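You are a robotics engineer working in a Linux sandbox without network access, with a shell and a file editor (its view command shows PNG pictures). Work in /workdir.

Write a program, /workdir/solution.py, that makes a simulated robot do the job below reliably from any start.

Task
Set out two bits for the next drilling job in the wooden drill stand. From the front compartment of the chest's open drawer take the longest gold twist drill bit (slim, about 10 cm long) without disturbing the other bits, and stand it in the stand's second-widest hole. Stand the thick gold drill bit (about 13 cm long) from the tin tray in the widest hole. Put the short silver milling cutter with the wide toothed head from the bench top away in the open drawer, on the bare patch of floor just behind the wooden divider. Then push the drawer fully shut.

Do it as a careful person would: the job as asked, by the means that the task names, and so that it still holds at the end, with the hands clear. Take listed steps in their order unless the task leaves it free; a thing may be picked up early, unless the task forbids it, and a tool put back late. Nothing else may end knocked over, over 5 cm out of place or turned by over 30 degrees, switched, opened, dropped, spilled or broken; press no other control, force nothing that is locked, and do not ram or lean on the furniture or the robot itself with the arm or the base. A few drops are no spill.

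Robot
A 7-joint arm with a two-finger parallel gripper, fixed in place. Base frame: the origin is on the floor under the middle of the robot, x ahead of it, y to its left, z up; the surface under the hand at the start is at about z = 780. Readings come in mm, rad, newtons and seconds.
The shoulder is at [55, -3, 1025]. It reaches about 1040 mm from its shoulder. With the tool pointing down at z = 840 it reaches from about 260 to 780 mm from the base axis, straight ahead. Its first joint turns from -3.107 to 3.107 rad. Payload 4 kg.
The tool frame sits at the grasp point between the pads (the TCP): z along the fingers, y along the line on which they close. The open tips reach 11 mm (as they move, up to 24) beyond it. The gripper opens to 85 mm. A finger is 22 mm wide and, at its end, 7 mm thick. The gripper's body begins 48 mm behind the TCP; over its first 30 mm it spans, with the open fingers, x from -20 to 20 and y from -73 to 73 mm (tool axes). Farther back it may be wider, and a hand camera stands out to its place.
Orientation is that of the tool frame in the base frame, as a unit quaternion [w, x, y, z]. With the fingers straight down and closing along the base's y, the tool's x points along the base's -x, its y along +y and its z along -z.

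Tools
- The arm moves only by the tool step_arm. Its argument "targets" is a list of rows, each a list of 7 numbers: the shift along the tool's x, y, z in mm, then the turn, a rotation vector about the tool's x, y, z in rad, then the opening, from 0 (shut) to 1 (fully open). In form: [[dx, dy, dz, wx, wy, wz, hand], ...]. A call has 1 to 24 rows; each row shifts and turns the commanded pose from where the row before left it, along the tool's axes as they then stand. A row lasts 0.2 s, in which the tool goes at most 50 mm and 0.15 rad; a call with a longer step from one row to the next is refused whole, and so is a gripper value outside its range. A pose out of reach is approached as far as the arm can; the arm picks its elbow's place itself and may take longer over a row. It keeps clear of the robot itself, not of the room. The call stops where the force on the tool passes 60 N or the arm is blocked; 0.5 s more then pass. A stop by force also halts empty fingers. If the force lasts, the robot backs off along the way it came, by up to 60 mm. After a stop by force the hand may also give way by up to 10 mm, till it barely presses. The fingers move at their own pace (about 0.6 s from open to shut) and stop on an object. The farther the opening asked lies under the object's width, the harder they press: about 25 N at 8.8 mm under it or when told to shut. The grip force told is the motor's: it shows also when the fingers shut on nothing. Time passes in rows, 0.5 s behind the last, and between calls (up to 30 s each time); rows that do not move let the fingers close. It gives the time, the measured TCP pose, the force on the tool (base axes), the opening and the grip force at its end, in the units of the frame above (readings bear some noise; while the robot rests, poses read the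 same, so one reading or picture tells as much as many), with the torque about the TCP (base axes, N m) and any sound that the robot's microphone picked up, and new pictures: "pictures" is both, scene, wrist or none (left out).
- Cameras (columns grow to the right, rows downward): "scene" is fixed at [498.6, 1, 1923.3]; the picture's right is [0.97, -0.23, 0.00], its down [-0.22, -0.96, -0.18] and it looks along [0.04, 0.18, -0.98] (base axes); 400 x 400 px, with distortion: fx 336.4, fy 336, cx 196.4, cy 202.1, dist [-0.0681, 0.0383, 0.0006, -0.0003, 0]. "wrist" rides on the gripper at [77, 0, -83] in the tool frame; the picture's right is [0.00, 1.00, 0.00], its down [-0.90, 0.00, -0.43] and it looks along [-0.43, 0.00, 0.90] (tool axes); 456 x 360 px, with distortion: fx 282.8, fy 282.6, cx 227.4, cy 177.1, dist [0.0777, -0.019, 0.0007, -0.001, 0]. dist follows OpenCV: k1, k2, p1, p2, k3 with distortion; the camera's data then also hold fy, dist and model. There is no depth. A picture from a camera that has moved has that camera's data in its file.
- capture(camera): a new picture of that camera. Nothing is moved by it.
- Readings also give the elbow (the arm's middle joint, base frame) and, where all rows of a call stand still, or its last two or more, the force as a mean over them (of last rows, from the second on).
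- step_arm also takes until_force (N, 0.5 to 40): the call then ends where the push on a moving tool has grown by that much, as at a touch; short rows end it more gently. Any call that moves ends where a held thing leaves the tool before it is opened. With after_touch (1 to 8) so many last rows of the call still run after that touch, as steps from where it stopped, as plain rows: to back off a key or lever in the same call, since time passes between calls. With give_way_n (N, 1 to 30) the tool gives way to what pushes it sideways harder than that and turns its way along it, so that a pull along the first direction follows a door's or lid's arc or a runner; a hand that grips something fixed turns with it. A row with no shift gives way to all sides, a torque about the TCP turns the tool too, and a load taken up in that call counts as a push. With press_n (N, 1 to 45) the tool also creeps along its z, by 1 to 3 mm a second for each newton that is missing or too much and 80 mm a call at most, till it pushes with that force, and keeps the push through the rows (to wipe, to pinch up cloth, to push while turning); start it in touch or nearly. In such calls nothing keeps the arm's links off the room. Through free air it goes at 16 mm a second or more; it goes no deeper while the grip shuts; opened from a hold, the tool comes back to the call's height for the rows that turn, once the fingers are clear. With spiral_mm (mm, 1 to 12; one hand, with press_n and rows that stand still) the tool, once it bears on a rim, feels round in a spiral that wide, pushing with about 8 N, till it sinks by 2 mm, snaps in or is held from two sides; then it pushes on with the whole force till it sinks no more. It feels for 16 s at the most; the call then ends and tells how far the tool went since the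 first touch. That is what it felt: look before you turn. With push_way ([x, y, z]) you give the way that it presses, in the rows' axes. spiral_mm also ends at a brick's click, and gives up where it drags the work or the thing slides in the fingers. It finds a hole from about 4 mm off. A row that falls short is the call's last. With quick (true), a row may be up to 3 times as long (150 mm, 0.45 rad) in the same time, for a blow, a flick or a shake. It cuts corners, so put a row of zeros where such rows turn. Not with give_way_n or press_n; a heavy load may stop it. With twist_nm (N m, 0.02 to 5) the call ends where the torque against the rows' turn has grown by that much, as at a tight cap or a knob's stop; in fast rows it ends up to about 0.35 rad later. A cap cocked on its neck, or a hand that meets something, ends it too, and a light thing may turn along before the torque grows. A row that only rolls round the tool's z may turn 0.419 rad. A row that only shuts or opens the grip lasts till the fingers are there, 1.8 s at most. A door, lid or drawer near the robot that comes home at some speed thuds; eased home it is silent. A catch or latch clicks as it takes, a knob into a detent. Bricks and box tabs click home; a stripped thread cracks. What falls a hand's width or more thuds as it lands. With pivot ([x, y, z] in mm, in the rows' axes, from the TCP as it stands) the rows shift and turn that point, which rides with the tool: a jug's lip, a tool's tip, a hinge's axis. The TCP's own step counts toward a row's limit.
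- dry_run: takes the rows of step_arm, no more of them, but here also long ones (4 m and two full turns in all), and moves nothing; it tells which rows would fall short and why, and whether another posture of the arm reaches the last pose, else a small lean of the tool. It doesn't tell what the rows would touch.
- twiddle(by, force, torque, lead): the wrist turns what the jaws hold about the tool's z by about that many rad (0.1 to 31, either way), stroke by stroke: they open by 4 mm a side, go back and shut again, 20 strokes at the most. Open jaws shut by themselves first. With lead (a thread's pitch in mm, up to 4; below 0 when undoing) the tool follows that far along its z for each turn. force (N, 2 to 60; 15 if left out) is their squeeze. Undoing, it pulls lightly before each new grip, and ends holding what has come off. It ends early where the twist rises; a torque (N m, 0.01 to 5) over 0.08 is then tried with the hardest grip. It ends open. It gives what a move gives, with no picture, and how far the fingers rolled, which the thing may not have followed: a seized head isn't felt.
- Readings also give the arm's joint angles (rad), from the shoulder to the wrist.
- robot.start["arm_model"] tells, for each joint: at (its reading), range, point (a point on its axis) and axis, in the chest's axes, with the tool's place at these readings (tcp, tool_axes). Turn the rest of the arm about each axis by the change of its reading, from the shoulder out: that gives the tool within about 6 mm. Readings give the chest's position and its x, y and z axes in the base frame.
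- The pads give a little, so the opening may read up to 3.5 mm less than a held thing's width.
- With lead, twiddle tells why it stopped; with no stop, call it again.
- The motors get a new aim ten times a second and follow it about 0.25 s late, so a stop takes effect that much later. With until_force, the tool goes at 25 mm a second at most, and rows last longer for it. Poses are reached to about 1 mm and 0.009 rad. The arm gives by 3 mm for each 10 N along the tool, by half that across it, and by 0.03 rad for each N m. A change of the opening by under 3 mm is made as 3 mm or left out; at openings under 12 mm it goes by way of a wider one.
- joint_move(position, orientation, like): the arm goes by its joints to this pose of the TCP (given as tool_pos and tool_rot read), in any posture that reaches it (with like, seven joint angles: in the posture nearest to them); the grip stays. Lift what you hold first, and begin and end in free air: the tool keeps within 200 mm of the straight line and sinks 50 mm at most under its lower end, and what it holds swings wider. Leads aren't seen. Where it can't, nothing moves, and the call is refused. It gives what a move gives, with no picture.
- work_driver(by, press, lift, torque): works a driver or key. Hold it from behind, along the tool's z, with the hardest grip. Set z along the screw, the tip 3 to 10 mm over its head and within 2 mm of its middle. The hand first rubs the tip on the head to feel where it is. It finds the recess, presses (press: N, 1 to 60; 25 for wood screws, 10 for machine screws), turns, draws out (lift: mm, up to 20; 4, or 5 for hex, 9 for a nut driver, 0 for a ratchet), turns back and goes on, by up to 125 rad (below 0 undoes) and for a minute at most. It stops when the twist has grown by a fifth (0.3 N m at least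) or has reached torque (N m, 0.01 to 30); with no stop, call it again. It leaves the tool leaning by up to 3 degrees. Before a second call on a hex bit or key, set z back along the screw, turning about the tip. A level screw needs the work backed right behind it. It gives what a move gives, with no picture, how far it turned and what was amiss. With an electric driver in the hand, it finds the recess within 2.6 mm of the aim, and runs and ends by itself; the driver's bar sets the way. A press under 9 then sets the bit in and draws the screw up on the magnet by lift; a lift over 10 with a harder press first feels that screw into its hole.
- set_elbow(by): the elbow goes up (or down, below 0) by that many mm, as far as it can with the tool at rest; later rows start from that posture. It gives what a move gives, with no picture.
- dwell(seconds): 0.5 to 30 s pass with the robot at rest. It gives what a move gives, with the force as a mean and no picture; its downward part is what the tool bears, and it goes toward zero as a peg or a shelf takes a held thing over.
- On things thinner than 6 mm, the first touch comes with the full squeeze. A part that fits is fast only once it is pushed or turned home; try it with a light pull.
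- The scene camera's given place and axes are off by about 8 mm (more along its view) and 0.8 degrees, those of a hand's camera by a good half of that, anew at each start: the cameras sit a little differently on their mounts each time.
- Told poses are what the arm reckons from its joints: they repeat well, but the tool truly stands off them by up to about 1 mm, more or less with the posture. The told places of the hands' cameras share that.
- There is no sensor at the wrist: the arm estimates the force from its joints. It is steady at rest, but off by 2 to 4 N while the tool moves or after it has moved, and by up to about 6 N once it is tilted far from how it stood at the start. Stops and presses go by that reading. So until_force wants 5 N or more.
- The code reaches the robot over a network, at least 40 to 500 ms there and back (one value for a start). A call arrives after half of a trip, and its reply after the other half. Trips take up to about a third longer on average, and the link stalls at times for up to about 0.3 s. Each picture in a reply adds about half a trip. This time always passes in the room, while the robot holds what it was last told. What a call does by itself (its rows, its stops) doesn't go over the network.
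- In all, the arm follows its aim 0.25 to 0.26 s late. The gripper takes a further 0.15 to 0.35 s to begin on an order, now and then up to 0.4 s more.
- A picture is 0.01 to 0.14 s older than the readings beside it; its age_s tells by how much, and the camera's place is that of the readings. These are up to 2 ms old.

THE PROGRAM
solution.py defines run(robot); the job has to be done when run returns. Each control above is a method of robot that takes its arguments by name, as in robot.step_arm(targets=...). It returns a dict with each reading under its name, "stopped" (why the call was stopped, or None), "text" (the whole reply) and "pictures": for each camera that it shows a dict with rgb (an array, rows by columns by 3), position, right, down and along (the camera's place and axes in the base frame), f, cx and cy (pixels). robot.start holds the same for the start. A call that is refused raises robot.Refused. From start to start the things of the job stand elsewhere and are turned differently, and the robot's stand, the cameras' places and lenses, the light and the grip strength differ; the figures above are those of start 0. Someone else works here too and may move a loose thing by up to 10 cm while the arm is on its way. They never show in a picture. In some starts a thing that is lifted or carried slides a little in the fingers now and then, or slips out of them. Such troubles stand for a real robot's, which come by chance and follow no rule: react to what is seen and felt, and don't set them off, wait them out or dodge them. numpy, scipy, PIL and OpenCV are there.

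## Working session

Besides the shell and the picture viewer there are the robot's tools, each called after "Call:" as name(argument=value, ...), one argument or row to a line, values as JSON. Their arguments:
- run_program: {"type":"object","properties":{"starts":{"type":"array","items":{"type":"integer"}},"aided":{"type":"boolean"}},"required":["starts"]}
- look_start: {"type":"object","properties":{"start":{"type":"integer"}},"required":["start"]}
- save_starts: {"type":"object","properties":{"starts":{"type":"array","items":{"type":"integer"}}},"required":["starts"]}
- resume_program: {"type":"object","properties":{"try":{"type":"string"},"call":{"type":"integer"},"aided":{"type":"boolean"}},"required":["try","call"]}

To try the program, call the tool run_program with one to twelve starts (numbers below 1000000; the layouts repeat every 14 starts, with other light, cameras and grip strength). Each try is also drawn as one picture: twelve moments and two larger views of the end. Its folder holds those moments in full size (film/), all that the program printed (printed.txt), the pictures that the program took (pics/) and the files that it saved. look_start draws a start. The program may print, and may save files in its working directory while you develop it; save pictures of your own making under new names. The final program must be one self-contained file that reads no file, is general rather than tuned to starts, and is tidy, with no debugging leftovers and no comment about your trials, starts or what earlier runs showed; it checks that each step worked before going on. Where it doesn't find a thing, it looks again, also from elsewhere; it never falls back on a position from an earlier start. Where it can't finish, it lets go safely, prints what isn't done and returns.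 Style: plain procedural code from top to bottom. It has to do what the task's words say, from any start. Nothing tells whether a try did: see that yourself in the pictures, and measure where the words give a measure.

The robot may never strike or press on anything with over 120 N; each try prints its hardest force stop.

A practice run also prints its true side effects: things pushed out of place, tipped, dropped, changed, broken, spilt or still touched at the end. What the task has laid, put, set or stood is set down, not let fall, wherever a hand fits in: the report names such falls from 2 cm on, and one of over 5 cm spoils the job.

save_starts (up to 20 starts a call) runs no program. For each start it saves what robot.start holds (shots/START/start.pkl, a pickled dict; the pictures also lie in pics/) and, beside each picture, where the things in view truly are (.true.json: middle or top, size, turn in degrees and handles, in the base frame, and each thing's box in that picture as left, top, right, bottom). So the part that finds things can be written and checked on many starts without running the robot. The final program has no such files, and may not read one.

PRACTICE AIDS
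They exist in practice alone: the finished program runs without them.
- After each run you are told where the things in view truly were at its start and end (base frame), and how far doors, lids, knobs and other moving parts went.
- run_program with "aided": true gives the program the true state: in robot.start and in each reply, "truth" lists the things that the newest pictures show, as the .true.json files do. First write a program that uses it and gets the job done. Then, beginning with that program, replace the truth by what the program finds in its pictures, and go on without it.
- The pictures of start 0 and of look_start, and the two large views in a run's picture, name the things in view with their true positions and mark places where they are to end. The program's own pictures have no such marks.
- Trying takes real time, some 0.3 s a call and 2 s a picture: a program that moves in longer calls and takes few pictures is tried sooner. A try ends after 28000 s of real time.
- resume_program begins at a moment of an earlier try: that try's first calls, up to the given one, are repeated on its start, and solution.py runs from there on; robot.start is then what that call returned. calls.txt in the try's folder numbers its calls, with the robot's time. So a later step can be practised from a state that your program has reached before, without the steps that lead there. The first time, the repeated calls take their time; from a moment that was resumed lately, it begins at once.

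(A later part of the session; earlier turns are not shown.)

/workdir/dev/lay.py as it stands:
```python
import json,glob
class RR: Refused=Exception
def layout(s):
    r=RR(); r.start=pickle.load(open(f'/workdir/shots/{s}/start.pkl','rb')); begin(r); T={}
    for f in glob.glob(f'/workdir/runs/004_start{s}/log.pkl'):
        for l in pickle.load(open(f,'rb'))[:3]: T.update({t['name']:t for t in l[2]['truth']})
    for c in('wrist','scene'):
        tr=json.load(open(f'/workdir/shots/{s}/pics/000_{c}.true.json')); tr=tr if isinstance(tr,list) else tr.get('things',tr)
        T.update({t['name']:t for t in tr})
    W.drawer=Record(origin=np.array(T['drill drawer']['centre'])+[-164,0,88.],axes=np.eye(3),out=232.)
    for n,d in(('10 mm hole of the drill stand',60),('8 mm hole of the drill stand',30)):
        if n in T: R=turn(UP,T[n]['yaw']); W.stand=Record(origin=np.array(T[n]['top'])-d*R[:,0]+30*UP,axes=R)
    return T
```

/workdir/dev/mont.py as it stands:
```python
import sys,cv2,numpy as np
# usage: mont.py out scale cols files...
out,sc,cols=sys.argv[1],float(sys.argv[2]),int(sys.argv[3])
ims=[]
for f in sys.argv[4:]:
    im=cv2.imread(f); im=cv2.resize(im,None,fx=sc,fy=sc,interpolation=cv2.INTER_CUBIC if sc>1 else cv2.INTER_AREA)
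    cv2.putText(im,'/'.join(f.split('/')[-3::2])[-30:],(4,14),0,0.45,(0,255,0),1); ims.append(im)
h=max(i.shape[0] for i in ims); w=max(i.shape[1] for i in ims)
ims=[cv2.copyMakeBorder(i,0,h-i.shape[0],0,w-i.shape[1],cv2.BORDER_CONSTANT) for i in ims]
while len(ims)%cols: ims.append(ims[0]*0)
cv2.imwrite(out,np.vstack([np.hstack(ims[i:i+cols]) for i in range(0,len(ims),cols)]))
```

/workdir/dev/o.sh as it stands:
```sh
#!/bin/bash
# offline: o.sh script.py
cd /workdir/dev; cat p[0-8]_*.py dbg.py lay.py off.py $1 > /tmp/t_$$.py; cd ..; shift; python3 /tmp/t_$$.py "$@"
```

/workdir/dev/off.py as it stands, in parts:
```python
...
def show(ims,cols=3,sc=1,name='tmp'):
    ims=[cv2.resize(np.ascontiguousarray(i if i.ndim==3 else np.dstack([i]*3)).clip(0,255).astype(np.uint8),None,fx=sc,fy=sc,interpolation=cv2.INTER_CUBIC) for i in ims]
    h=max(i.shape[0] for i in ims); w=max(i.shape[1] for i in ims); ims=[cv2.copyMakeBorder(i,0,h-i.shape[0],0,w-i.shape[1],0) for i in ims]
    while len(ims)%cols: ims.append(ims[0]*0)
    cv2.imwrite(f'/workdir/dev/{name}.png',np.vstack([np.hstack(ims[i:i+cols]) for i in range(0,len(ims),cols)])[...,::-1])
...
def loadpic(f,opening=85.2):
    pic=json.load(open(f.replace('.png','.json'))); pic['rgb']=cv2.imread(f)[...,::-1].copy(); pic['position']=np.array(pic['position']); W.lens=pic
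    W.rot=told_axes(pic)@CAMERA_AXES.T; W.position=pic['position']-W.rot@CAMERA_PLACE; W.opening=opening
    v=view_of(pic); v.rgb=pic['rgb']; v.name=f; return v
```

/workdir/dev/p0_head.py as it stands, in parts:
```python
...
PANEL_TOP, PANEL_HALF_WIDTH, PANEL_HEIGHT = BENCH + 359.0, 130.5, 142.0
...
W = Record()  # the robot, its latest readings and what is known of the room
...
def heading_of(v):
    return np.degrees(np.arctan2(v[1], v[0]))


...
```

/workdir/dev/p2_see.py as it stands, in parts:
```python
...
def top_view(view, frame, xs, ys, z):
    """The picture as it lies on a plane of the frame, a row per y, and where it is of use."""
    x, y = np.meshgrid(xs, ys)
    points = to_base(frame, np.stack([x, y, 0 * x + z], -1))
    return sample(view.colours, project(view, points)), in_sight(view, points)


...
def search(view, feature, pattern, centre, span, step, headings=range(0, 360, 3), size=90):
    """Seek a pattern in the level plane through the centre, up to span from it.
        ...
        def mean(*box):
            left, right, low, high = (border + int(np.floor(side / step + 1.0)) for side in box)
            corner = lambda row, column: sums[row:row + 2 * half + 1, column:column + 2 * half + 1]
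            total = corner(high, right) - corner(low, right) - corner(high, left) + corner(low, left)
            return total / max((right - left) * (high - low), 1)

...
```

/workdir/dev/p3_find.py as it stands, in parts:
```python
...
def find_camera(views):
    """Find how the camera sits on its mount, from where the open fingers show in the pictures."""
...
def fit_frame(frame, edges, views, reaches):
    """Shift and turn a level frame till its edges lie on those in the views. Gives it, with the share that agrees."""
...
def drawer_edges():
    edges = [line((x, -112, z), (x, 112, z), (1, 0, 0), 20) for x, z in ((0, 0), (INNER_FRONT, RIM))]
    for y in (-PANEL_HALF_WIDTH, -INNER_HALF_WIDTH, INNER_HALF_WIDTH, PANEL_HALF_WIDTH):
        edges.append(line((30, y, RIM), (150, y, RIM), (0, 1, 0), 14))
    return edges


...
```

Call:
run_program(
  starts=[8412,8413,8414,8415,8416,8417,8418,8419,8420,8421,8422,8425],
)

```text
start 8412: the program ran to its end; ended at 276 s after 121 calls; force stops 0; side effects: none; picture: runs/058_start8412/film.png
truly, at the start (base frame, mm): 6.8 mm twist drill bit middle [606.0, 211.0, 1015.0], turned -42.0 degrees; 8 mm hole of the drill stand top [451.0, 446.0, 790.0], turned 80.0 degrees; used 10 mm twist drill bit middle [634.0, -162.0, 789.0], turned -84.0 degrees; 10 mm hole of the drill stand top [456.0, 475.0, 790.0], turned 80.0 degrees; T-slot mill middle [478.0, 109.0, 788.0], turned 158.0 degrees; drill drawer back compartment top [722.0, 122.0, 1005.0], turned -90.0 degrees; drill drawer middle [689.0, 150.0, 1051.0], slid to 232.0 (shut 0.0, open 285.0); 3 mm twist drill bit middle [594.0, 146.0, 1009.0], turned 11.0 degrees; spotting drill middle [598.0, 76.0, 1009.0], turned 4.0 degrees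; 4 mm twist drill bit middle [607.0, 136.0, 1010.0], turned 22.0 degrees; stub drill bit middle [610.0, 112.0, 1013.0], turned 7.0 degrees; 3 mm twist drill bit middle [605.0, 183.0, 1006.0], turned 12.0 degrees; corner rounding mill middle [618.0, 159.0, 1012.0], turned 11.0 degrees; reamer middle [616.0, 128.0, 1008.0], turned 15.0 degrees; steel dowel pin middle [593.0, 35.0, 1008.0], turned -3.0 degrees; 3 mm twist drill bit middle [616.0, 182.0, 1006.0], turned 12.0 degrees
truly, at the end (base frame, mm): 8 mm hole of the drill stand top [450.0, 444.0, 790.0], turned 80.0 degrees; used 10 mm twist drill bit middle [455.0, 474.0, 856.0], turned 80.0 degrees; 10 mm hole of the drill stand top [455.0, 474.0, 790.0], turned 80.0 degrees; drill drawer middle [921.0, 150.0, 1051.0], slid to 0.0 (shut 0.0, open 285.0); hand tool drawer middle [921.0, 150.0, 1198.0], slid to 0.0 (shut 0.0, open 285.0); ear defenders middle [950.0, 150.0, 1346.0], turned -75.0 degrees; odds and ends drawer middle [919.0, 150.0, 874.0], slid to 0.0 (shut 0.0, open 285.0); centre punch middle [650.0, 20.0, 785.0], turned -22.0 degrees; left eye shield middle [804.0, -223.0, 995.0], turned to -0.0 degrees (shut 0.0, open 95.0); digital caliper middle [669.0, 445.0, 784.0], turned -90.0 degrees
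truly, parts that move: drill drawer slides from 0 (shut) to 285 (open) mm: 232 at the start, -0 to 232 on the way, 0 at the end; parts scale tare button slides from 0 (shut) to 2 (open) mm: -0 at the start, -0 to -0 on the way, -0 at the end; caliper slider slides from 0 (shut) to 140 (open) mm: 0 at the start, 0 to 0 on the way, 0 at the end; left eye shield turns from 0 (shut) to 95 (open) degrees: -0 at the start, -0 to -0 on the way, -0 at the end; left tool rest slides from 0 (shut) to 14 (open) mm: 0 at the start, 0 to 0 on the way, 0 at the end; left tool rest knob turns from 0 (shut) to 90 (open) degrees: 0 at the start, 0 to 0 on the way, 0 at the end; hand tool drawer slides from 0 (shut) to 285 (open) mm: 0 at the start, 0 to 0 on the way, 0 at the end; odds and ends drawer slides from 0 (shut) to 285 (open) mm: 0 at the start, 0 to 0 on the way, 0 at the end
Done.

start 8413: the program ran to its end; ended at 284 s after 124 calls; force stops 0; side effects: none; picture: runs/058_start8413/film.png
truly, at the start (base frame, mm): 6.8 mm twist drill bit middle [606.0, 311.0, 1015.0], turned -42.0 degrees; 8 mm hole of the drill stand top [434.0, 515.0, 790.0], turned 63.0 degrees; used 10 mm twist drill bit middle [634.0, -62.0, 789.0], turned -84.0 degrees; 10 mm hole of the drill stand top [447.0, 541.0, 790.0], turned 63.0 degrees; T-slot mill middle [412.0, 208.0, 788.0], turned -23.0 degrees; drill drawer back compartment top [722.0, 222.0, 1005.0], turned -90.0 degrees; drill drawer middle [689.0, 250.0, 1051.0], slid to 232.0 (shut 0.0, open 285.0)
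truly, at the end (base frame, mm): 6.8 mm twist drill bit middle [433.0, 514.0, 837.0], turned 155.0 degrees; 8 mm hole of the drill stand top [434.0, 513.0, 790.0], turned 63.0 degrees; used 10 mm twist drill bit middle [448.0, 540.0, 856.0], turned 68.0 degrees; 10 mm hole of the drill stand top [448.0, 540.0, 790.0], turned 63.0 degrees; drill drawer middle [921.0, 250.0, 1051.0], slid to 0.0 (shut 0.0, open 285.0); hand tool drawer middle [921.0, 250.0, 1198.0], slid to 0.0 (shut 0.0, open 285.0); ear defenders middle [950.0, 250.0, 1346.0], turned -75.0 degrees; odds and ends drawer middle [919.0, 250.0, 874.0], slid to 0.0 (shut 0.0, open 285.0); centre punch middle [650.0, 120.0, 785.0], turned -22.0 degrees; left eye shield middle [804.0, -123.0, 995.0], turned to -0.0 degrees (shut 0.0, open 95.0); digital caliper middle [670.0, 545.0, 784.0], turned -90.0 degrees
truly, parts that move: drill drawer slides from 0 (shut) to 285 (open) mm: 232 at the start, -0 to 232 on the way, 0 at the end; caliper slider slides from 0 (shut) to 140 (open) mm: 0 at the start, 0 to 0 on the way, 0 at the end; parts scale tare button slides from 0 (shut) to 2 (open) mm: -0 at the start, -0 to -0 on the way, -0 at the end; left eye shield turns from 0 (shut) to 95 (open) degrees: -0 at the start, -0 to -0 on the way, -0 at the end; left tool rest slides from 0 (shut) to 14 (open) mm: 0 at the start, 0 to 0 on the way, 0 at the end; hand tool drawer slides from 0 (shut) to 285 (open) mm: 0 at the start, 0 to 0 on the way, 0 at the end; odds and ends drawer slides from 0 (shut) to 285 (open) mm: 0 at the start, 0 to 0 on the way, 0 at the end
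Done.

start 8414: the program ran to its end; ended at 270 s after 124 calls; force stops 0; side effects: none; picture: runs/058_start8414/film.png
truly, at the start (base frame, mm): 6.8 mm twist drill bit middle [556.0, 261.0, 1015.0], turned -42.0 degrees; 8 mm hole of the drill stand top [402.0, 415.0, 790.0], turned -77.0 degrees; used 10 mm twist drill bit middle [584.0, -112.0, 789.0], turned -84.0 degrees; 10 mm hole of the drill stand top [408.0, 385.0, 790.0], turned -77.0 degrees; T-slot mill middle [337.0, 145.0, 788.0], turned -55.0 degrees; drill drawer back compartment top [672.0, 172.0, 1005.0], turned -90.0 degrees; drill drawer middle [639.0, 200.0, 1051.0], slid to 232.0 (shut 0.0, open 285.0); spotting drill middle [548.0, 126.0, 1009.0], turned 4.0 degrees; steel dowel pin middle [543.0, 84.0, 1008.0], turned -3.0 degrees; centre finder middle [547.0, 91.0, 1007.0], turned -7.0 degrees; thread tap middle [556.0, 96.0, 1010.0], turned -4.0 degrees; stub drill bit middle [560.0, 162.0, 1013.0], turned 7.0 degrees; 3 mm twist drill bit middle [544.0, 195.0, 1009.0], turned 11.0 degrees; 3.5 mm twist drill bit middle [545.0, 191.0, 1007.0], turned 27.0 degrees; end mill middle [562.0, 115.0, 1007.0], turned 8.0 degrees; spotting drill middle [567.0, 137.0, 1009.0], turned -1.0 degrees
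truly, at the end (base frame, mm): drill drawer middle [871.0, 200.0, 1051.0], slid to 0.0 (shut 0.0, open 285.0); hand tool drawer middle [871.0, 200.0, 1198.0], slid to 0.0 (shut 0.0, open 285.0); ear defenders middle [900.0, 200.0, 1346.0], turned -75.0 degrees; odds and ends drawer middle [869.0, 200.0, 874.0], slid to 0.0 (shut 0.0, open 285.0); centre punch middle [600.0, 70.0, 785.0], turned -22.0 degrees; left eye shield middle [754.0, -173.0, 995.0], turned to -0.0 degrees (shut 0.0, open 95.0); digital caliper middle [620.0, 495.0, 784.0], turned -90.0 degrees
truly, parts that move: drill drawer slides from 0 (shut) to 285 (open) mm: 232 at the start, -0 to 232 on the way, 0 at the end; left eye shield turns from 0 (shut) to 95 (open) degrees: -0 at the start, -0 to -0 on the way, -0 at the end; left tool rest slides from 0 (shut) to 14 (open) mm: 0 at the start, 0 to 0 on the way, 0 at the end; left tool rest knob turns from 0 (shut) to 90 (open) degrees: 0 at the start, 0 to 0 on the way, 0 at the end; hand tool drawer slides from 0 (shut) to 285 (open) mm: 0 at the start, 0 to 0 on the way, 0 at the end; odds and ends drawer slides from 0 (shut) to 285 (open) mm: 0 at the start, 0 to 0 on the way, 0 at the end
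Done.

start 8415: the program ran to its end; ended at 51 s after 19 calls; force stops 0; side effects: none; picture: runs/058_start8415/film.png
truly, at the start (base frame, mm): 8 mm hole of the drill stand top [380.0, 525.0, 790.0], turned 53.0 degrees; used 10 mm twist drill bit middle [584.0, -62.0, 789.0], turned -84.0 degrees; 10 mm hole of the drill stand top [398.0, 549.0, 790.0], turned 53.0 degrees; T-slot mill middle [371.0, 196.0, 788.0], turned 75.0 degrees; drill drawer back compartment top [672.0, 222.0, 1005.0], turned -90.0 degrees; drill drawer middle [639.0, 250.0, 1051.0], slid to 232.0 (shut 0.0, open 285.0); centre drill middle [599.0, 150.0, 1007.0], turned 5.0 degrees; spotting drill middle [567.0, 187.0, 1009.0], turned -1.0 degrees; wooden cap middle [618.0, 162.0, 1017.0], turned 34.0 degrees; countersink middle [600.0, 175.0, 1007.0], turned 7.0 degrees; stub drill bit middle [560.0, 212.0, 1013.0], turned 7.0 degrees; centre drill middle [586.0, 196.0, 1008.0], turned 2.0 degrees; lid middle [485.0, -425.0, 990.0], turned -70.0 degrees; corner rounding mill middle [568.0, 259.0, 1012.0], turned 11.0 degrees; left eye shield middle [754.0, -123.0, 995.0], turned to -0.0 degrees (shut 0.0, open 95.0); used 6.5 mm twist drill bit middle [522.0, -50.0, 787.0], turned -88.0 degrees
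truly, at the end (base frame, mm): 8 mm hole of the drill stand top [380.0, 525.0, 790.0], turned 53.0 degrees; used 10 mm twist drill bit middle [584.0, -62.0, 789.0], turned -84.0 degrees; 10 mm hole of the drill stand top [398.0, 549.0, 790.0], turned 53.0 degrees; T-slot mill middle [371.0, 196.0, 788.0], turned 75.0 degrees; drill drawer back compartment top [672.0, 222.0, 1005.0], turned -90.0 degrees; drill drawer middle [639.0, 250.0, 1051.0], slid to 232.0 (shut 0.0, open 285.0); lid middle [485.0, -425.0, 990.0], turned -70.0 degrees
truly, parts that move: drill drawer slides from 0 (shut) to 285 (open) mm: 232 at the start, 232 to 232 on the way, 232 at the end; left eye shield turns from 0 (shut) to 95 (open) degrees: -0 at the start, -0 to -0 on the way, -0 at the end
Stopped because the open drawer is not to be found. Not done: stand the slim bit, stand the thick bit, put the cutter away, shut the drawer.

start 8416: the program ran to its end; ended at 317 s after 127 calls; force stops 0; side effects: none; picture: runs/058_start8416/film.png
truly, at the start (base frame, mm): 6.8 mm twist drill bit middle [556.0, 261.0, 1015.0], turned -42.0 degrees; 8 mm hole of the drill stand top [355.0, 482.0, 790.0], turned 128.0 degrees; used 10 mm twist drill bit middle [584.0, -112.0, 789.0], turned -84.0 degrees; 10 mm hole of the drill stand top [336.0, 505.0, 790.0], turned 128.0 degrees; T-slot mill middle [412.0, 131.0, 788.0], turned 137.0 degrees; drill drawer middle [639.0, 200.0, 1051.0], slid to 232.0 (shut 0.0, open 285.0); 4.5 mm twist drill bit middle [568.0, 316.0, 1007.0], turned 1.0 degrees; 5 mm twist drill bit middle [391.0, 434.0, 833.0], turned 75.0 degrees; 9 mm twist drill bit middle [573.0, 289.0, 1015.0], turned -22.0 degrees; 5.5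 mm twist drill bit middle [570.0, 278.0, 1008.0], turned 9.0 degrees; 4 mm twist drill bit middle [410.0, 410.0, 827.0], turned -53.0 degrees
truly, at the end (base frame, mm): 8 mm hole of the drill stand top [354.0, 488.0, 790.0], turned 126.0 degrees; used 10 mm twist drill bit middle [336.0, 512.0, 856.0], turned 130.0 degrees; 10 mm hole of the drill stand top [336.0, 512.0, 790.0], turned 126.0 degrees; drill drawer middle [871.0, 200.0, 1051.0], slid to 0.0 (shut 0.0, open 285.0); hand tool drawer middle [871.0, 200.0, 1198.0], slid to 0.0 (shut 0.0, open 285.0); ear defenders middle [900.0, 200.0, 1346.0], turned -75.0 degrees; odds and ends drawer middle [869.0, 200.0, 874.0], slid to 0.0 (shut 0.0, open 285.0); centre punch middle [600.0, 70.0, 785.0], turned -22.0 degrees; left eye shield middle [754.0, -173.0, 995.0], turned to -0.0 degrees (shut 0.0, open 95.0); digital caliper middle [620.0, 495.0, 784.0], turned -90.0 degrees
truly, parts that move: drill drawer slides from 0 (shut) to 285 (open) mm: 232 at the start, -0 to 232 on the way, 0 at the end; parts scale tare button slides from 0 (shut) to 2 (open) mm: -0 at the start, -0 to -0 on the way, -0 at the end; caliper slider slides from 0 (shut) to 140 (open) mm: 0 at the start, 0 to 0 on the way, 0 at the end; 3-8 mm drill case lid turns from 0 (shut) to 150 (open) degrees: -0 at the start, -0 to -0 on the way, -0 at the end; left eye shield turns from 0 (shut) to 95 (open) degrees: -0 at the start, -0 to -0 on the way, -0 at the end; left tool rest slides from 0 (shut) to 14 (open) mm: 0 at the start, 0 to 0 on the way, 0 at the end; left tool rest knob turns from 0 (shut) to 90 (open) degrees: 0 at the start, 0 to 0 on the way, 0 at the end; grinder switch turns from -7 (shut) to 7 (open) degrees: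 -7 at the start, -7 to -7 on the way, -7 at the end
Done.

start 8417: the program ran to its end; ended at 287 s after 128 calls; force stops 0; side effects: none; picture: runs/058_start8417/film.png
truly, at the start (base frame, mm): 8 mm hole of the drill stand top [380.0, 470.0, 790.0], turned -90.0 degrees; used 10 mm twist drill bit middle [584.0, -62.0, 789.0], turned -84.0 degrees; 10 mm hole of the drill stand top [380.0, 440.0, 790.0], turned -90.0 degrees; T-slot mill middle [395.0, 179.0, 788.0], turned 60.0 degrees; drill drawer back compartment top [672.0, 222.0, 1005.0], turned -90.0 degrees; drill drawer middle [639.0, 250.0, 1051.0], slid to 232.0 (shut 0.0, open 285.0); stub drill bit middle [560.0, 212.0, 1013.0], turned 7.0 degrees; spotting drill middle [567.0, 187.0, 1009.0], turned -1.0 degrees; corner rounding mill middle [568.0, 259.0, 1012.0], turned 11.0 degrees; centre drill middle [586.0, 196.0, 1008.0], turned 2.0 degrees; end mill middle [580.0, 275.0, 1010.0], turned 10.0 degrees; thread tap middle [592.0, 165.0, 1007.0], turned 9.0 degrees; 9 mm twist drill bit middle [573.0, 339.0, 1015.0], turned -22.0 degrees; countersink middle [600.0, 175.0, 1007.0], turned 7.0 degrees; centre drill middle [599.0, 150.0, 1007.0], turned 5.0 degrees; wooden tube middle [618.0, 228.0, 1016.0], turned 34.0 degrees
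truly, at the end (base frame, mm): 6.8 mm twist drill bit middle [379.0, 464.0, 837.0], turned -154.0 degrees; 8 mm hole of the drill stand top [381.0, 465.0, 790.0], turned -90.0 degrees; used 10 mm twist drill bit middle [381.0, 435.0, 856.0], turned 91.0 degrees; 10 mm hole of the drill stand top [381.0, 435.0, 790.0], turned -90.0 degrees; drill drawer middle [871.0, 250.0, 1051.0], slid to 0.0 (shut 0.0, open 285.0); hand tool drawer middle [871.0, 250.0, 1198.0], slid to 0.0 (shut 0.0, open 285.0); ear defenders middle [900.0, 250.0, 1346.0], turned -75.0 degrees; odds and ends drawer middle [869.0, 250.0, 874.0], slid to 0.0 (shut 0.0, open 285.0); centre punch middle [600.0, 120.0, 785.0], turned -22.0 degrees; left eye shield middle [754.0, -123.0, 995.0], turned to -0.0 degrees (shut 0.0, open 95.0); digital caliper middle [620.0, 545.0, 784.0], turned -90.0 degrees
truly, parts that move: drill drawer slides from 0 (shut) to 285 (open) mm: 232 at the start, -0 to 232 on the way, 0 at the end; caliper slider slides from 0 (shut) to 140 (open) mm: 0 at the start, 0 to 0 on the way, 0 at the end; parts scale tare button slides from 0 (shut) to 2 (open) mm: -0 at the start, -0 to -0 on the way, -0 at the end; left eye shield turns from 0 (shut) to 95 (open) degrees: -0 at the start, -0 to -0 on the way, -0 at the end; left tool rest slides from 0 (shut) to 14 (open) mm: 0 at the start, 0 to 0 on the way, 0 at the end; hand tool drawer slides from 0 (shut) to 285 (open) mm: 0 at the start, 0 to 0 on the way, 0 at the end; odds and ends drawer slides from 0 (shut) to 285 (open) mm: 0 at the start, 0 to 0 on the way, 0 at the end
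Done.

start 8418: the program ran to its end; ended at 249 s after 120 calls; force stops 0; side effects: none; picture: runs/058_start8418/film.png
truly, at the start (base frame, mm): 6.8 mm twist drill bit middle [556.0, 261.0, 1015.0], turned -42.0 degrees; 8 mm hole of the drill stand top [351.0, 463.0, 790.0], turned 173.0 degrees; used 10 mm twist drill bit middle [584.0, -112.0, 789.0], turned -84.0 degrees; 10 mm hole of the drill stand top [321.0, 467.0, 790.0], turned 173.0 degrees; T-slot mill middle [417.0, 162.0, 788.0], turned -113.0 degrees; drill drawer back compartment top [672.0, 172.0, 1005.0], turned -90.0 degrees; drill drawer middle [639.0, 200.0, 1051.0], slid to 232.0 (shut 0.0, open 285.0)
truly, at the end (base frame, mm): 8 mm hole of the drill stand top [352.0, 469.0, 790.0], turned 171.0 degrees; used 10 mm twist drill bit middle [323.0, 474.0, 856.0], turned 170.0 degrees; 10 mm hole of the drill stand top [323.0, 474.0, 790.0], turned 171.0 degrees; drill drawer middle [871.0, 200.0, 1051.0], slid to 0.0 (shut 0.0, open 285.0); hand tool drawer middle [871.0, 200.0, 1198.0], slid to 0.0 (shut 0.0, open 285.0); ear defenders middle [900.0, 200.0, 1346.0], turned -75.0 degrees; odds and ends drawer middle [869.0, 200.0, 874.0], slid to 0.0 (shut 0.0, open 285.0); centre punch middle [600.0, 70.0, 785.0], turned -22.0 degrees; left eye shield middle [754.0, -173.0, 995.0], turned to -0.0 degrees (shut 0.0, open 95.0); digital caliper middle [620.0, 495.0, 784.0], turned -90.0 degrees
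truly, parts that move: drill drawer slides from 0 (shut) to 285 (open) mm: 232 at the start, -0 to 232 on the way, 0 at the end; parts scale tare button slides from 0 (shut) to 2 (open) mm: -0 at the start, -0 to -0 on the way, -0 at the end; caliper slider slides from 0 (shut) to 140 (open) mm: 0 at the start, 0 to 0 on the way, 0 at the end; left eye shield turns from 0 (shut) to 95 (open) degrees: -0 at the start, -0 to -0 on the way, -0 at the end; left tool rest slides from 0 (shut) to 14 (open) mm: 0 at the start, 0 to 0 on the way, 0 at the end; hand tool drawer slides from 0 (shut) to 285 (open) mm: 0 at the start, 0 to 0 on the way, 0 at the end; odds and ends drawer slides from 0 (shut) to 285 (open) mm: 0 at the start, 0 to 0 on the way, 0 at the end
Done.

start 8419: the program ran to its end; ended at 264 s after 124 calls; force stops 0; side effects: none; picture: runs/058_start8419/film.png
truly, at the start (base frame, mm): 6.8 mm twist drill bit middle [556.0, 311.0, 1015.0], turned -42.0 degrees; 8 mm hole of the drill stand top [367.0, 515.0, 790.0], turned 167.0 degrees; used 10 mm twist drill bit middle [584.0, -62.0, 789.0], turned -84.0 degrees; 10 mm hole of the drill stand top [338.0, 521.0, 790.0], turned 167.0 degrees; T-slot mill middle [355.0, 193.0, 788.0], turned -115.0 degrees; drill drawer middle [639.0, 250.0, 1051.0], slid to 232.0 (shut 0.0, open 285.0); centre drill middle [597.0, 310.0, 1010.0], turned 11.0 degrees; 5.5 mm twist drill bit middle [570.0, 329.0, 1008.0], turned 9.0 degrees; 9 mm twist drill bit middle [573.0, 339.0, 1015.0], turned -22.0 degrees; used 6.5 mm twist drill bit middle [522.0, -50.0, 787.0], turned -88.0 degrees; 4 mm twist drill bit middle [536.0, -40.0, 786.0], turned -87.0 degrees; left eye shield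 middle [754.0, -123.0, 995.0], turned to -0.0 degrees (shut 0.0, open 95.0); 5.5 mm twist drill bit middle [569.0, 350.0, 1008.0], turned 4.0 degrees; used 8 mm twist drill bit middle [553.0, -56.0, 788.0], turned -86.0 degrees
truly, at the end (base frame, mm): 6.8 mm twist drill bit middle [368.0, 515.0, 837.0], turned 36.0 degrees; 8 mm hole of the drill stand top [366.0, 514.0, 790.0], turned 167.0 degrees; used 10 mm twist drill bit middle [337.0, 520.0, 856.0], turned 163.0 degrees; 10 mm hole of the drill stand top [337.0, 520.0, 790.0], turned 167.0 degrees; drill drawer middle [871.0, 250.0, 1051.0], slid to 0.0 (shut 0.0, open 285.0); hand tool drawer middle [871.0, 250.0, 1198.0], slid to 0.0 (shut 0.0, open 285.0); ear defenders middle [900.0, 250.0, 1346.0], turned -75.0 degrees; odds and ends drawer middle [869.0, 250.0, 874.0], slid to 0.0 (shut 0.0, open 285.0); centre punch middle [600.0, 120.0, 785.0], turned -22.0 degrees; left eye shield middle [754.0, -123.0, 995.0], turned to -0.0 degrees (shut 0.0, open 95.0); digital caliper middle [619.0, 545.0, 784.0], turned -90.0 degrees
truly, parts that move: drill drawer slides from 0 (shut) to 285 (open) mm: 232 at the start, -0 to 232 on the way, 0 at the end; left eye shield turns from 0 (shut) to 95 (open) degrees: -0 at the start, -0 to -0 on the way, -0 at the end; caliper slider slides from 0 (shut) to 140 (open) mm: 0 at the start, 0 to 0 on the way, 0 at the end; hand tool drawer slides from 0 (shut) to 285 (open) mm: 0 at the start, 0 to 0 on the way, 0 at the end; left tool rest slides from 0 (shut) to 14 (open) mm: 0 at the start, 0 to 0 on the way, 0 at the end; left tool rest knob turns from 0 (shut) to 90 (open) degrees: 0 at the start, 0 to 0 on the way, 0 at the end; grinder switch turns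 from -7 (shut) to 7 (open) degrees: -7 at the start, -7 to -7 on the way, -7 at the end; parts scale tare button slides from 0 (shut) to 2 (open) mm: -0 at the start, -0 to -0 on the way, -0 at the end
Done.

start 8420: the program ran to its end; ended at 282 s after 120 calls; force stops 0; side effects: none; picture: runs/058_start8420/film.png
truly, at the start (base frame, mm): 6.8 mm twist drill bit middle [556.0, 211.0, 1015.0], turned -42.0 degrees; 8 mm hole of the drill stand top [360.0, 418.0, 790.0], turned 169.0 degrees; used 10 mm twist drill bit middle [584.0, -162.0, 789.0], turned -84.0 degrees; 10 mm hole of the drill stand top [330.0, 423.0, 790.0], turned 169.0 degrees; T-slot mill middle [409.0, 100.0, 788.0], turned 100.0 degrees; drill drawer middle [639.0, 150.0, 1051.0], slid to 232.0 (shut 0.0, open 285.0); 4.5 mm twist drill bit middle [568.0, 266.0, 1007.0], turned 1.0 degrees; 5.5 mm twist drill bit middle [569.0, 250.0, 1008.0], turned 4.0 degrees; 9 mm twist drill bit middle [573.0, 239.0, 1015.0], turned -22.0 degrees; 5 mm twist drill bit middle [419.0, 406.0, 833.0], turned 117.0 degrees; 5.5 mm twist drill bit middle [568.0, 234.0, 1008.0], turned 9.0 degrees; 5.5 mm twist drill bit middle [570.0, 228.0, 1008.0], turned 9.0 degrees; 3.5 mm twist drill bit middle [566.0, 215.0, 1007.0], turned 10.0 degrees; 3.5 mm twist drill bit middle [570.0, 219.0, 1007.0], turned 9.0 degrees; 3.5 mm twist drill bit middle [566.0, 200.0, 1007.0], turned 11.0 degrees
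truly, at the end (base frame, mm): 6.8 mm twist drill bit middle [363.0, 422.0, 837.0], turned -11.0 degrees; 8 mm hole of the drill stand top [362.0, 422.0, 790.0], turned 167.0 degrees; used 10 mm twist drill bit middle [333.0, 429.0, 856.0], turned 167.0 degrees; 10 mm hole of the drill stand top [332.0, 429.0, 790.0], turned 167.0 degrees; drill drawer middle [871.0, 150.0, 1051.0], slid to 0.0 (shut 0.0, open 285.0); hand tool drawer middle [871.0, 150.0, 1198.0], slid to 0.0 (shut 0.0, open 285.0); ear defenders middle [900.0, 150.0, 1346.0], turned -75.0 degrees; odds and ends drawer middle [869.0, 150.0, 874.0], slid to 0.0 (shut 0.0, open 285.0); centre punch middle [600.0, 20.0, 785.0], turned -22.0 degrees; left eye shield middle [754.0, -223.0, 995.0], turned to -0.0 degrees (shut 0.0, open 95.0); digital caliper middle [620.0, 445.0, 784.0], turned -90.0 degrees
truly, parts that move: drill drawer slides from 0 (shut) to 285 (open) mm: 232 at the start, -0 to 232 on the way, 0 at the end; parts scale tare button slides from 0 (shut) to 2 (open) mm: -0 at the start, -0 to -0 on the way, -0 at the end; caliper slider slides from 0 (shut) to 140 (open) mm: 0 at the start, 0 to 0 on the way, 0 at the end; left eye shield turns from 0 (shut) to 95 (open) degrees: -0 at the start, -0 to -0 on the way, -0 at the end; left tool rest slides from 0 (shut) to 14 (open) mm: 0 at the start, 0 to 0 on the way, 0 at the end; left tool rest knob turns from 0 (shut) to 90 (open) degrees: 0 at the start, 0 to 0 on the way, 0 at the end; 3-7 mm drill case lid turns from 0 (shut) to 150 (open) degrees: -0 at the start, -0 to -0 on the way, -0 at the end; hand tool drawer slides from 0 (shut) to 285 (open) mm: 0 at the start, 0 to 0 on the way, 0 at the end
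Done.

start 8421: the program ran to its end; ended at 304 s after 121 calls; force stops 0; side effects: none; picture: runs/058_start8421/film.png
truly, at the start (base frame, mm): 6.8 mm twist drill bit middle [556.0, 211.0, 1015.0], turned -42.0 degrees; 8 mm hole of the drill stand top [368.0, 350.0, 790.0], turned -90.0 degrees; used 10 mm twist drill bit middle [584.0, -162.0, 789.0], turned -84.0 degrees; 10 mm hole of the drill stand top [368.0, 320.0, 790.0], turned -90.0 degrees; T-slot mill middle [309.0, 73.0, 788.0], turned 85.0 degrees; drill drawer back compartment top [672.0, 122.0, 1005.0], turned -90.0 degrees; drill drawer middle [639.0, 150.0, 1051.0], slid to 232.0 (shut 0.0, open 285.0); steel dowel pin middle [543.0, 35.0, 1008.0], turned -3.0 degrees; centre finder middle [547.0, 41.0, 1007.0], turned -7.0 degrees; thread tap middle [556.0, 46.0, 1010.0], turned -4.0 degrees; spotting drill middle [548.0, 76.0, 1009.0], turned 4.0 degrees; end mill middle [562.0, 65.0, 1007.0], turned 8.0 degrees; spotting drill middle [567.0, 87.0, 1009.0], turned -1.0 degrees; stub drill bit middle [560.0, 112.0, 1013.0], turned 7.0 degrees; transfer punch middle [571.0, 101.0, 1006.0], turned -171.0 degrees; thread tap middle [596.0, 33.0, 1007.0], turned -1.0 degrees
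truly, at the end (base frame, mm): 8 mm hole of the drill stand top [370.0, 351.0, 790.0], turned -89.0 degrees; used 10 mm twist drill bit middle [371.0, 321.0, 856.0], turned -89.0 degrees; 10 mm hole of the drill stand top [371.0, 321.0, 790.0], turned -89.0 degrees; drill drawer middle [871.0, 150.0, 1051.0], slid to 0.0 (shut 0.0, open 285.0); hand tool drawer middle [871.0, 150.0, 1198.0], slid to 0.0 (shut 0.0, open 285.0); ear defenders middle [900.0, 150.0, 1346.0], turned -75.0 degrees; odds and ends drawer middle [869.0, 150.0, 874.0], slid to 0.0 (shut 0.0, open 285.0); centre punch middle [600.0, 20.0, 785.0], turned -22.0 degrees; left eye shield middle [754.0, -223.0, 995.0], turned to -0.0 degrees (shut 0.0, open 95.0); digital caliper middle [619.0, 445.0, 784.0], turned -90.0 degrees
truly, parts that move: drill drawer slides from 0 (shut) to 285 (open) mm: 232 at the start, -0 to 232 on the way, 0 at the end; left eye shield turns from 0 (shut) to 95 (open) degrees: -0 at the start, -0 to -0 on the way, -0 at the end; left tool rest slides from 0 (shut) to 14 (open) mm: 0 at the start, 0 to 0 on the way, 0 at the end; left tool rest knob turns from 0 (shut) to 90 (open) degrees: 0 at the start, 0 to 0 on the way, 0 at the end; hand tool drawer slides from 0 (shut) to 285 (open) mm: 0 at the start, 0 to 0 on the way, 0 at the end; odds and ends drawer slides from 0 (shut) to 285 (open) mm: 0 at the start, 0 to 0 on the way, 0 at the end
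Done.

start 8422: the program ran to its end; ended at 271 s after 133 calls; force stops 0; side effects: none; picture: runs/058_start8422/film.png
truly, at the start (base frame, mm): 6.8 mm twist drill bit middle [606.0, 211.0, 1015.0], turned -42.0 degrees; 8 mm hole of the drill stand top [418.0, 384.0, 790.0], turned -150.0 degrees; used 10 mm twist drill bit middle [634.0, -162.0, 789.0], turned -84.0 degrees; 10 mm hole of the drill stand top [392.0, 369.0, 790.0], turned -150.0 degrees; T-slot mill middle [422.0, 94.0, 788.0], turned 25.0 degrees; drill drawer middle [689.0, 150.0, 1051.0], slid to 232.0 (shut 0.0, open 285.0); 4.5 mm twist drill bit middle [618.0, 266.0, 1007.0], turned 1.0 degrees; 5.5 mm twist drill bit middle [619.0, 250.0, 1008.0], turned 4.0 degrees; 9 mm twist drill bit middle [623.0, 239.0, 1015.0], turned -22.0 degrees; 5.5 mm twist drill bit middle [620.0, 228.0, 1008.0], turned 9.0 degrees; corner rounding mill middle [618.0, 159.0, 1012.0], turned 11.0 degrees; end mill middle [630.0, 175.0, 1010.0], turned 10.0 degrees; centre drill middle [647.0, 210.0, 1010.0], turned 11.0 degrees; 5 mm twist drill bit middle [470.0, 414.0, 833.0], turned 158.0 degrees; 4 mm twist drill bit middle [496.0, 429.0, 827.0], turned 29.0 degrees; drill stand middle [444.0, 399.0, 800.0], turned -150.0 degrees
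truly, at the end (base frame, mm): 6.8 mm twist drill bit middle [419.0, 390.0, 837.0], turned 111.0 degrees; 8 mm hole of the drill stand top [420.0, 389.0, 790.0], turned -151.0 degrees; used 10 mm twist drill bit middle [394.0, 374.0, 856.0], turned -157.0 degrees; 10 mm hole of the drill stand top [394.0, 374.0, 790.0], turned -151.0 degrees; drill drawer middle [921.0, 150.0, 1051.0], slid to 0.0 (shut 0.0, open 285.0); hand tool drawer middle [921.0, 150.0, 1198.0], slid to 0.0 (shut 0.0, open 285.0); ear defenders middle [950.0, 150.0, 1346.0], turned -75.0 degrees; odds and ends drawer middle [919.0, 150.0, 874.0], slid to 0.0 (shut 0.0, open 285.0); centre punch middle [650.0, 20.0, 785.0], turned -22.0 degrees; left eye shield middle [804.0, -223.0, 995.0], turned to -0.0 degrees (shut 0.0, open 95.0); digital caliper middle [670.0, 445.0, 784.0], turned -90.0 degrees
truly, parts that move: drill drawer slides from 0 (shut) to 285 (open) mm: 232 at the start, -0 to 232 on the way, 0 at the end; parts scale tare button slides from 0 (shut) to 2 (open) mm: -0 at the start, -0 to -0 on the way, -0 at the end; caliper slider slides from 0 (shut) to 140 (open) mm: 0 at the start, 0 to 0 on the way, 0 at the end; left eye shield turns from 0 (shut) to 95 (open) degrees: -0 at the start, -0 to -0 on the way, -0 at the end; left tool rest slides from 0 (shut) to 14 (open) mm: 0 at the start, 0 to 0 on the way, 0 at the end; left tool rest knob turns from 0 (shut) to 90 (open) degrees: 0 at the start, 0 to 0 on the way, 0 at the end; grinder switch turns from -7 (shut) to 7 (open) degrees: -7 at the start, -7 to -7 on the way, -7 at the end; hand tool drawer slides from 0 (shut) to 285 (open) mm: 0 at the start, 0 to 0 on the way, 0 at the end
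A try failed because the milling cutter did not come down as expected.
Done.

start 8425: the program ran to its end; ended at 325 s after 126 calls; force stops 0; side effects: none; picture: runs/058_start8425/film.png
truly, at the start (base frame, mm): 6.8 mm twist drill bit middle [606.0, 211.0, 1015.0], turned -42.0 degrees; 8 mm hole of the drill stand top [430.0, 370.0, 790.0], turned -90.0 degrees; used 10 mm twist drill bit middle [634.0, -162.0, 789.0], turned -84.0 degrees; 10 mm hole of the drill stand top [430.0, 340.0, 790.0], turned -90.0 degrees; T-slot mill middle [480.0, 85.0, 788.0], turned -121.0 degrees; drill drawer back compartment top [722.0, 122.0, 1005.0], turned -90.0 degrees; drill drawer middle [689.0, 150.0, 1051.0], slid to 232.0 (shut 0.0, open 285.0); steel dowel pin middle [593.0, 34.0, 1008.0], turned -3.0 degrees; centre finder middle [597.0, 41.0, 1007.0], turned -7.0 degrees; thread tap middle [606.0, 46.0, 1010.0], turned -4.0 degrees; spotting drill middle [598.0, 76.0, 1009.0], turned 4.0 degrees; end mill middle [612.0, 65.0, 1007.0], turned 8.0 degrees; thread tap middle [646.0, 33.0, 1007.0], turned -1.0 degrees; thread tap middle [644.0, 42.0, 1007.0], turned -2.0 degrees; countersink middle [648.0, 37.0, 1008.0], turned -1.0 degrees; spotting drill middle [617.0, 87.0, 1009.0], turned -1.0 degrees
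truly, at the end (base frame, mm): 8 mm hole of the drill stand top [433.0, 371.0, 790.0], turned -89.0 degrees; used 10 mm twist drill bit middle [433.0, 341.0, 856.0], turned -94.0 degrees; 10 mm hole of the drill stand top [433.0, 341.0, 790.0], turned -89.0 degrees; drill drawer middle [921.0, 150.0, 1051.0], slid to 0.0 (shut 0.0, open 285.0); hand tool drawer middle [921.0, 150.0, 1198.0], slid to 0.0 (shut 0.0, open 285.0); odds and ends drawer middle [919.0, 150.0, 874.0], slid to 0.0 (shut 0.0, open 285.0); centre punch middle [650.0, 20.0, 785.0], turned -22.0 degrees; left eye shield middle [804.0, -223.0, 995.0], turned to -0.0 degrees (shut 0.0, open 95.0); digital caliper middle [670.0, 445.0, 784.0], turned -90.0 degrees
truly, parts that move: drill drawer slides from 0 (shut) to 285 (open) mm: 232 at the start, -0 to 232 on the way, 0 at the end; parts scale tare button slides from 0 (shut) to 2 (open) mm: -0 at the start, -0 to -0 on the way, -0 at the end; caliper slider slides from 0 (shut) to 140 (open) mm: 0 at the start, 0 to 0 on the way, 0 at the end; left eye shield turns from 0 (shut) to 95 (open) degrees: -0 at the start, -0 to -0 on the way, -0 at the end; left tool rest slides from 0 (shut) to 14 (open) mm: 0 at the start, 0 to 0 on the way, 0 at the end; left tool rest knob turns from 0 (shut) to 90 (open) degrees: 0 at the start, 0 to 0 on the way, 0 at the end; hand tool drawer slides from 0 (shut) to 285 (open) mm: 0 at the start, 0 to 0 on the way, 0 at the end; odds and ends drawer slides from 0 (shut) to 285 (open) mm: 0 at the start, 0 to 0 on the way, 0 at the end
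Done.
```

```bash
cd /workdir; python3 dev/mont.py dev/tmp.png 0.8 4 $(ls runs/058_start8415/pics/*_wrist.png | tail -7); cat > dev/t45.py <<'E'
R='/workdir/runs/058_start8415/pics/'
fs=sorted(glob.glob(R+'*_wrist.png'))[1:]
views=[loadpic(f) for f in fs]
find_camera(views[:3]); print(W.mount)
true=Record(origin=np.array([475,250,1139.]),axes=np.eye(3))
for v in views:
    found=search(v, brightness, drawer_pattern, np.array([520, v.origin[1], PANEL_TOP]), 200, 1.5, range(-16, 17), 145)
    fr,sh=fit_frame(found,drawer_edges(),[v],(4,2)); fr2,sh2=fit_frame(true,drawer_edges(),[v],(4,2))
    print(v.origin,round(found.score,2),found.origin,round(heading_of(found.axes[:,0])),'fit',fr.origin,round(sh,2),'from true',fr2.origin,round(sh2,2))
E
dev/o.sh t45.py
```

```text
[ 7.81 -0.74 -4.68  0.15 -0.09 -0.2 ]
[ 378.78  -79.43 1329.74] 0.09 [ 598.   -209.93 1139.  ] 0 fit [ 599.   -211.45 1139.  ] 0.33 from true [ 471.91  250.51 1139.  ] 0.62
[ 380.47  149.76 1329.9 ] 0.11 [ 565.    244.26 1139.  ] 0 fit [ 565.67  249.5  1139.  ] 0.51 from true [ 471.21  249.01 1139.  ] 0.53
[ 380.39  379.4  1269.28] 0.05 [ 482.31  394.89 1139.  ] -16 fit [ 480.2   394.19 1139.  ] 0.16 from true [ 471.24  250.55 1139.  ] 0.74
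[ 379.9   265.51 1330.45] 0.1 [ 563.57  244.5  1139.  ] 4 fit [ 564.98  249.37 1139.  ] 0.53 from true [ 471.59  249.66 1139.  ] 0.6
[ 380.23   35.56 1328.92] 0.07 [ 445.     -0.44 1139.  ] 0 fit [ 446.44    0.48 1139.  ] 0.41 from true [ 471.    250.12 1139.  ] 0.61
[ 380.65  494.21 1210.19] 0.07 [ 493.43  494.85 1139.  ] 15 fit [ 494.43  496.65 1139.  ] 0.15 from true [ 476.32  250.09 1139.  ] 0.37
[ 379.65 -194.61 1330.33] 0.09 [ 598.09 -199.25 1139.  ] 1 fit [ 599.14 -197.28 1139.  ] 0.25 from true [ 475.  250. 1139.] 0.0
```

View /workdir/dev/tmp.png

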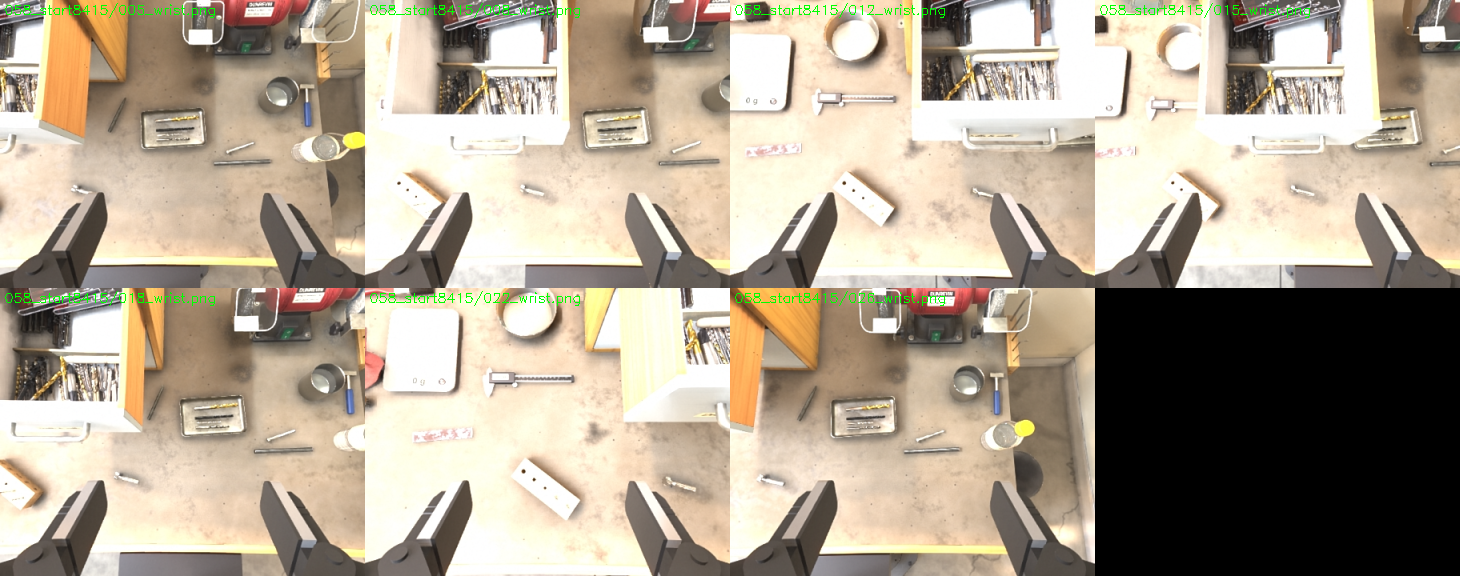

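```bash
cd /workdir; cat > dev/t46.py <<'E'
import os
rows=[]
for run in sorted(glob.glob('/workdir/runs/0[2-5]*_start*')):
    fs=sorted(glob.glob(run+'/pics/*_wrist.png'))
    n=int(os.path.basename(run)[:3])
    if len(fs)<7 or n<29 or n in(39,51,52,53,54,57): continue
    ims=[cv2.imread(f) for f in fs[1:4]]
    rows.append((round(np.mean([(i.min(-1)>235).mean() for i in ims]),3),round(np.mean([np.median(i[:230]) for i in ims])),os.path.basename(run)))
seen={}
for r in rows: seen[r[2].split('start')[1]]=r
rows=sorted(seen.values()); print(len(rows)); print('most saturated',rows[-10:]); print('darkest',sorted(rows,key=lambda r:r[1])[:6])
R='/workdir/runs/058_start8415/pics/'
views=[loadpic(f) for f in sorted(glob.glob(R+'*_wrist.png'))[1:]]; find_camera(views[:3])
true=Record(origin=np.array([475,250,1139.]),axes=np.eye(3)); ims=[]
for v in views[:5]:
    c,u=top_view(v,true,np.arange(-70,190,1.),np.arange(-170,170,1.),0.0)
    ims.append(((np.exp(c)-12)*u[...,None]).transpose(1,0,2)[::-1,::-1])
ims+= [np.clip((i-180)*3.4,0,255) for i in ims]
show(ims,5,0.9)
E
dev/o.sh t46.py
```

```text
96
most saturated [(np.float64(0.061), 150, '037_start310'), (np.float64(0.063), 150, '030_start100'), (np.float64(0.064), 155, '042_start4210'), (np.float64(0.064), 157, '047_start7002'), (np.float64(0.068), 162, '048_start7034'), (np.float64(0.073), 154, '037_start309'), (np.float64(0.075), 166, '032_start206'), (np.float64(0.078), 163, '033_start6'), (np.float64(0.104), 174, '047_start4202'), (np.float64(0.176), 194, '058_start8415')]
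darkest [(np.float64(0.0), 105, '037_start312'), (np.float64(0.0), 106, '041_start4'), (np.float64(0.0), 109, '032_start205'), (np.float64(0.0), 114, '035_start9'), (np.float64(0.005), 115, '037_start311'), (np.float64(0.0), 117, '037_start317')]
```

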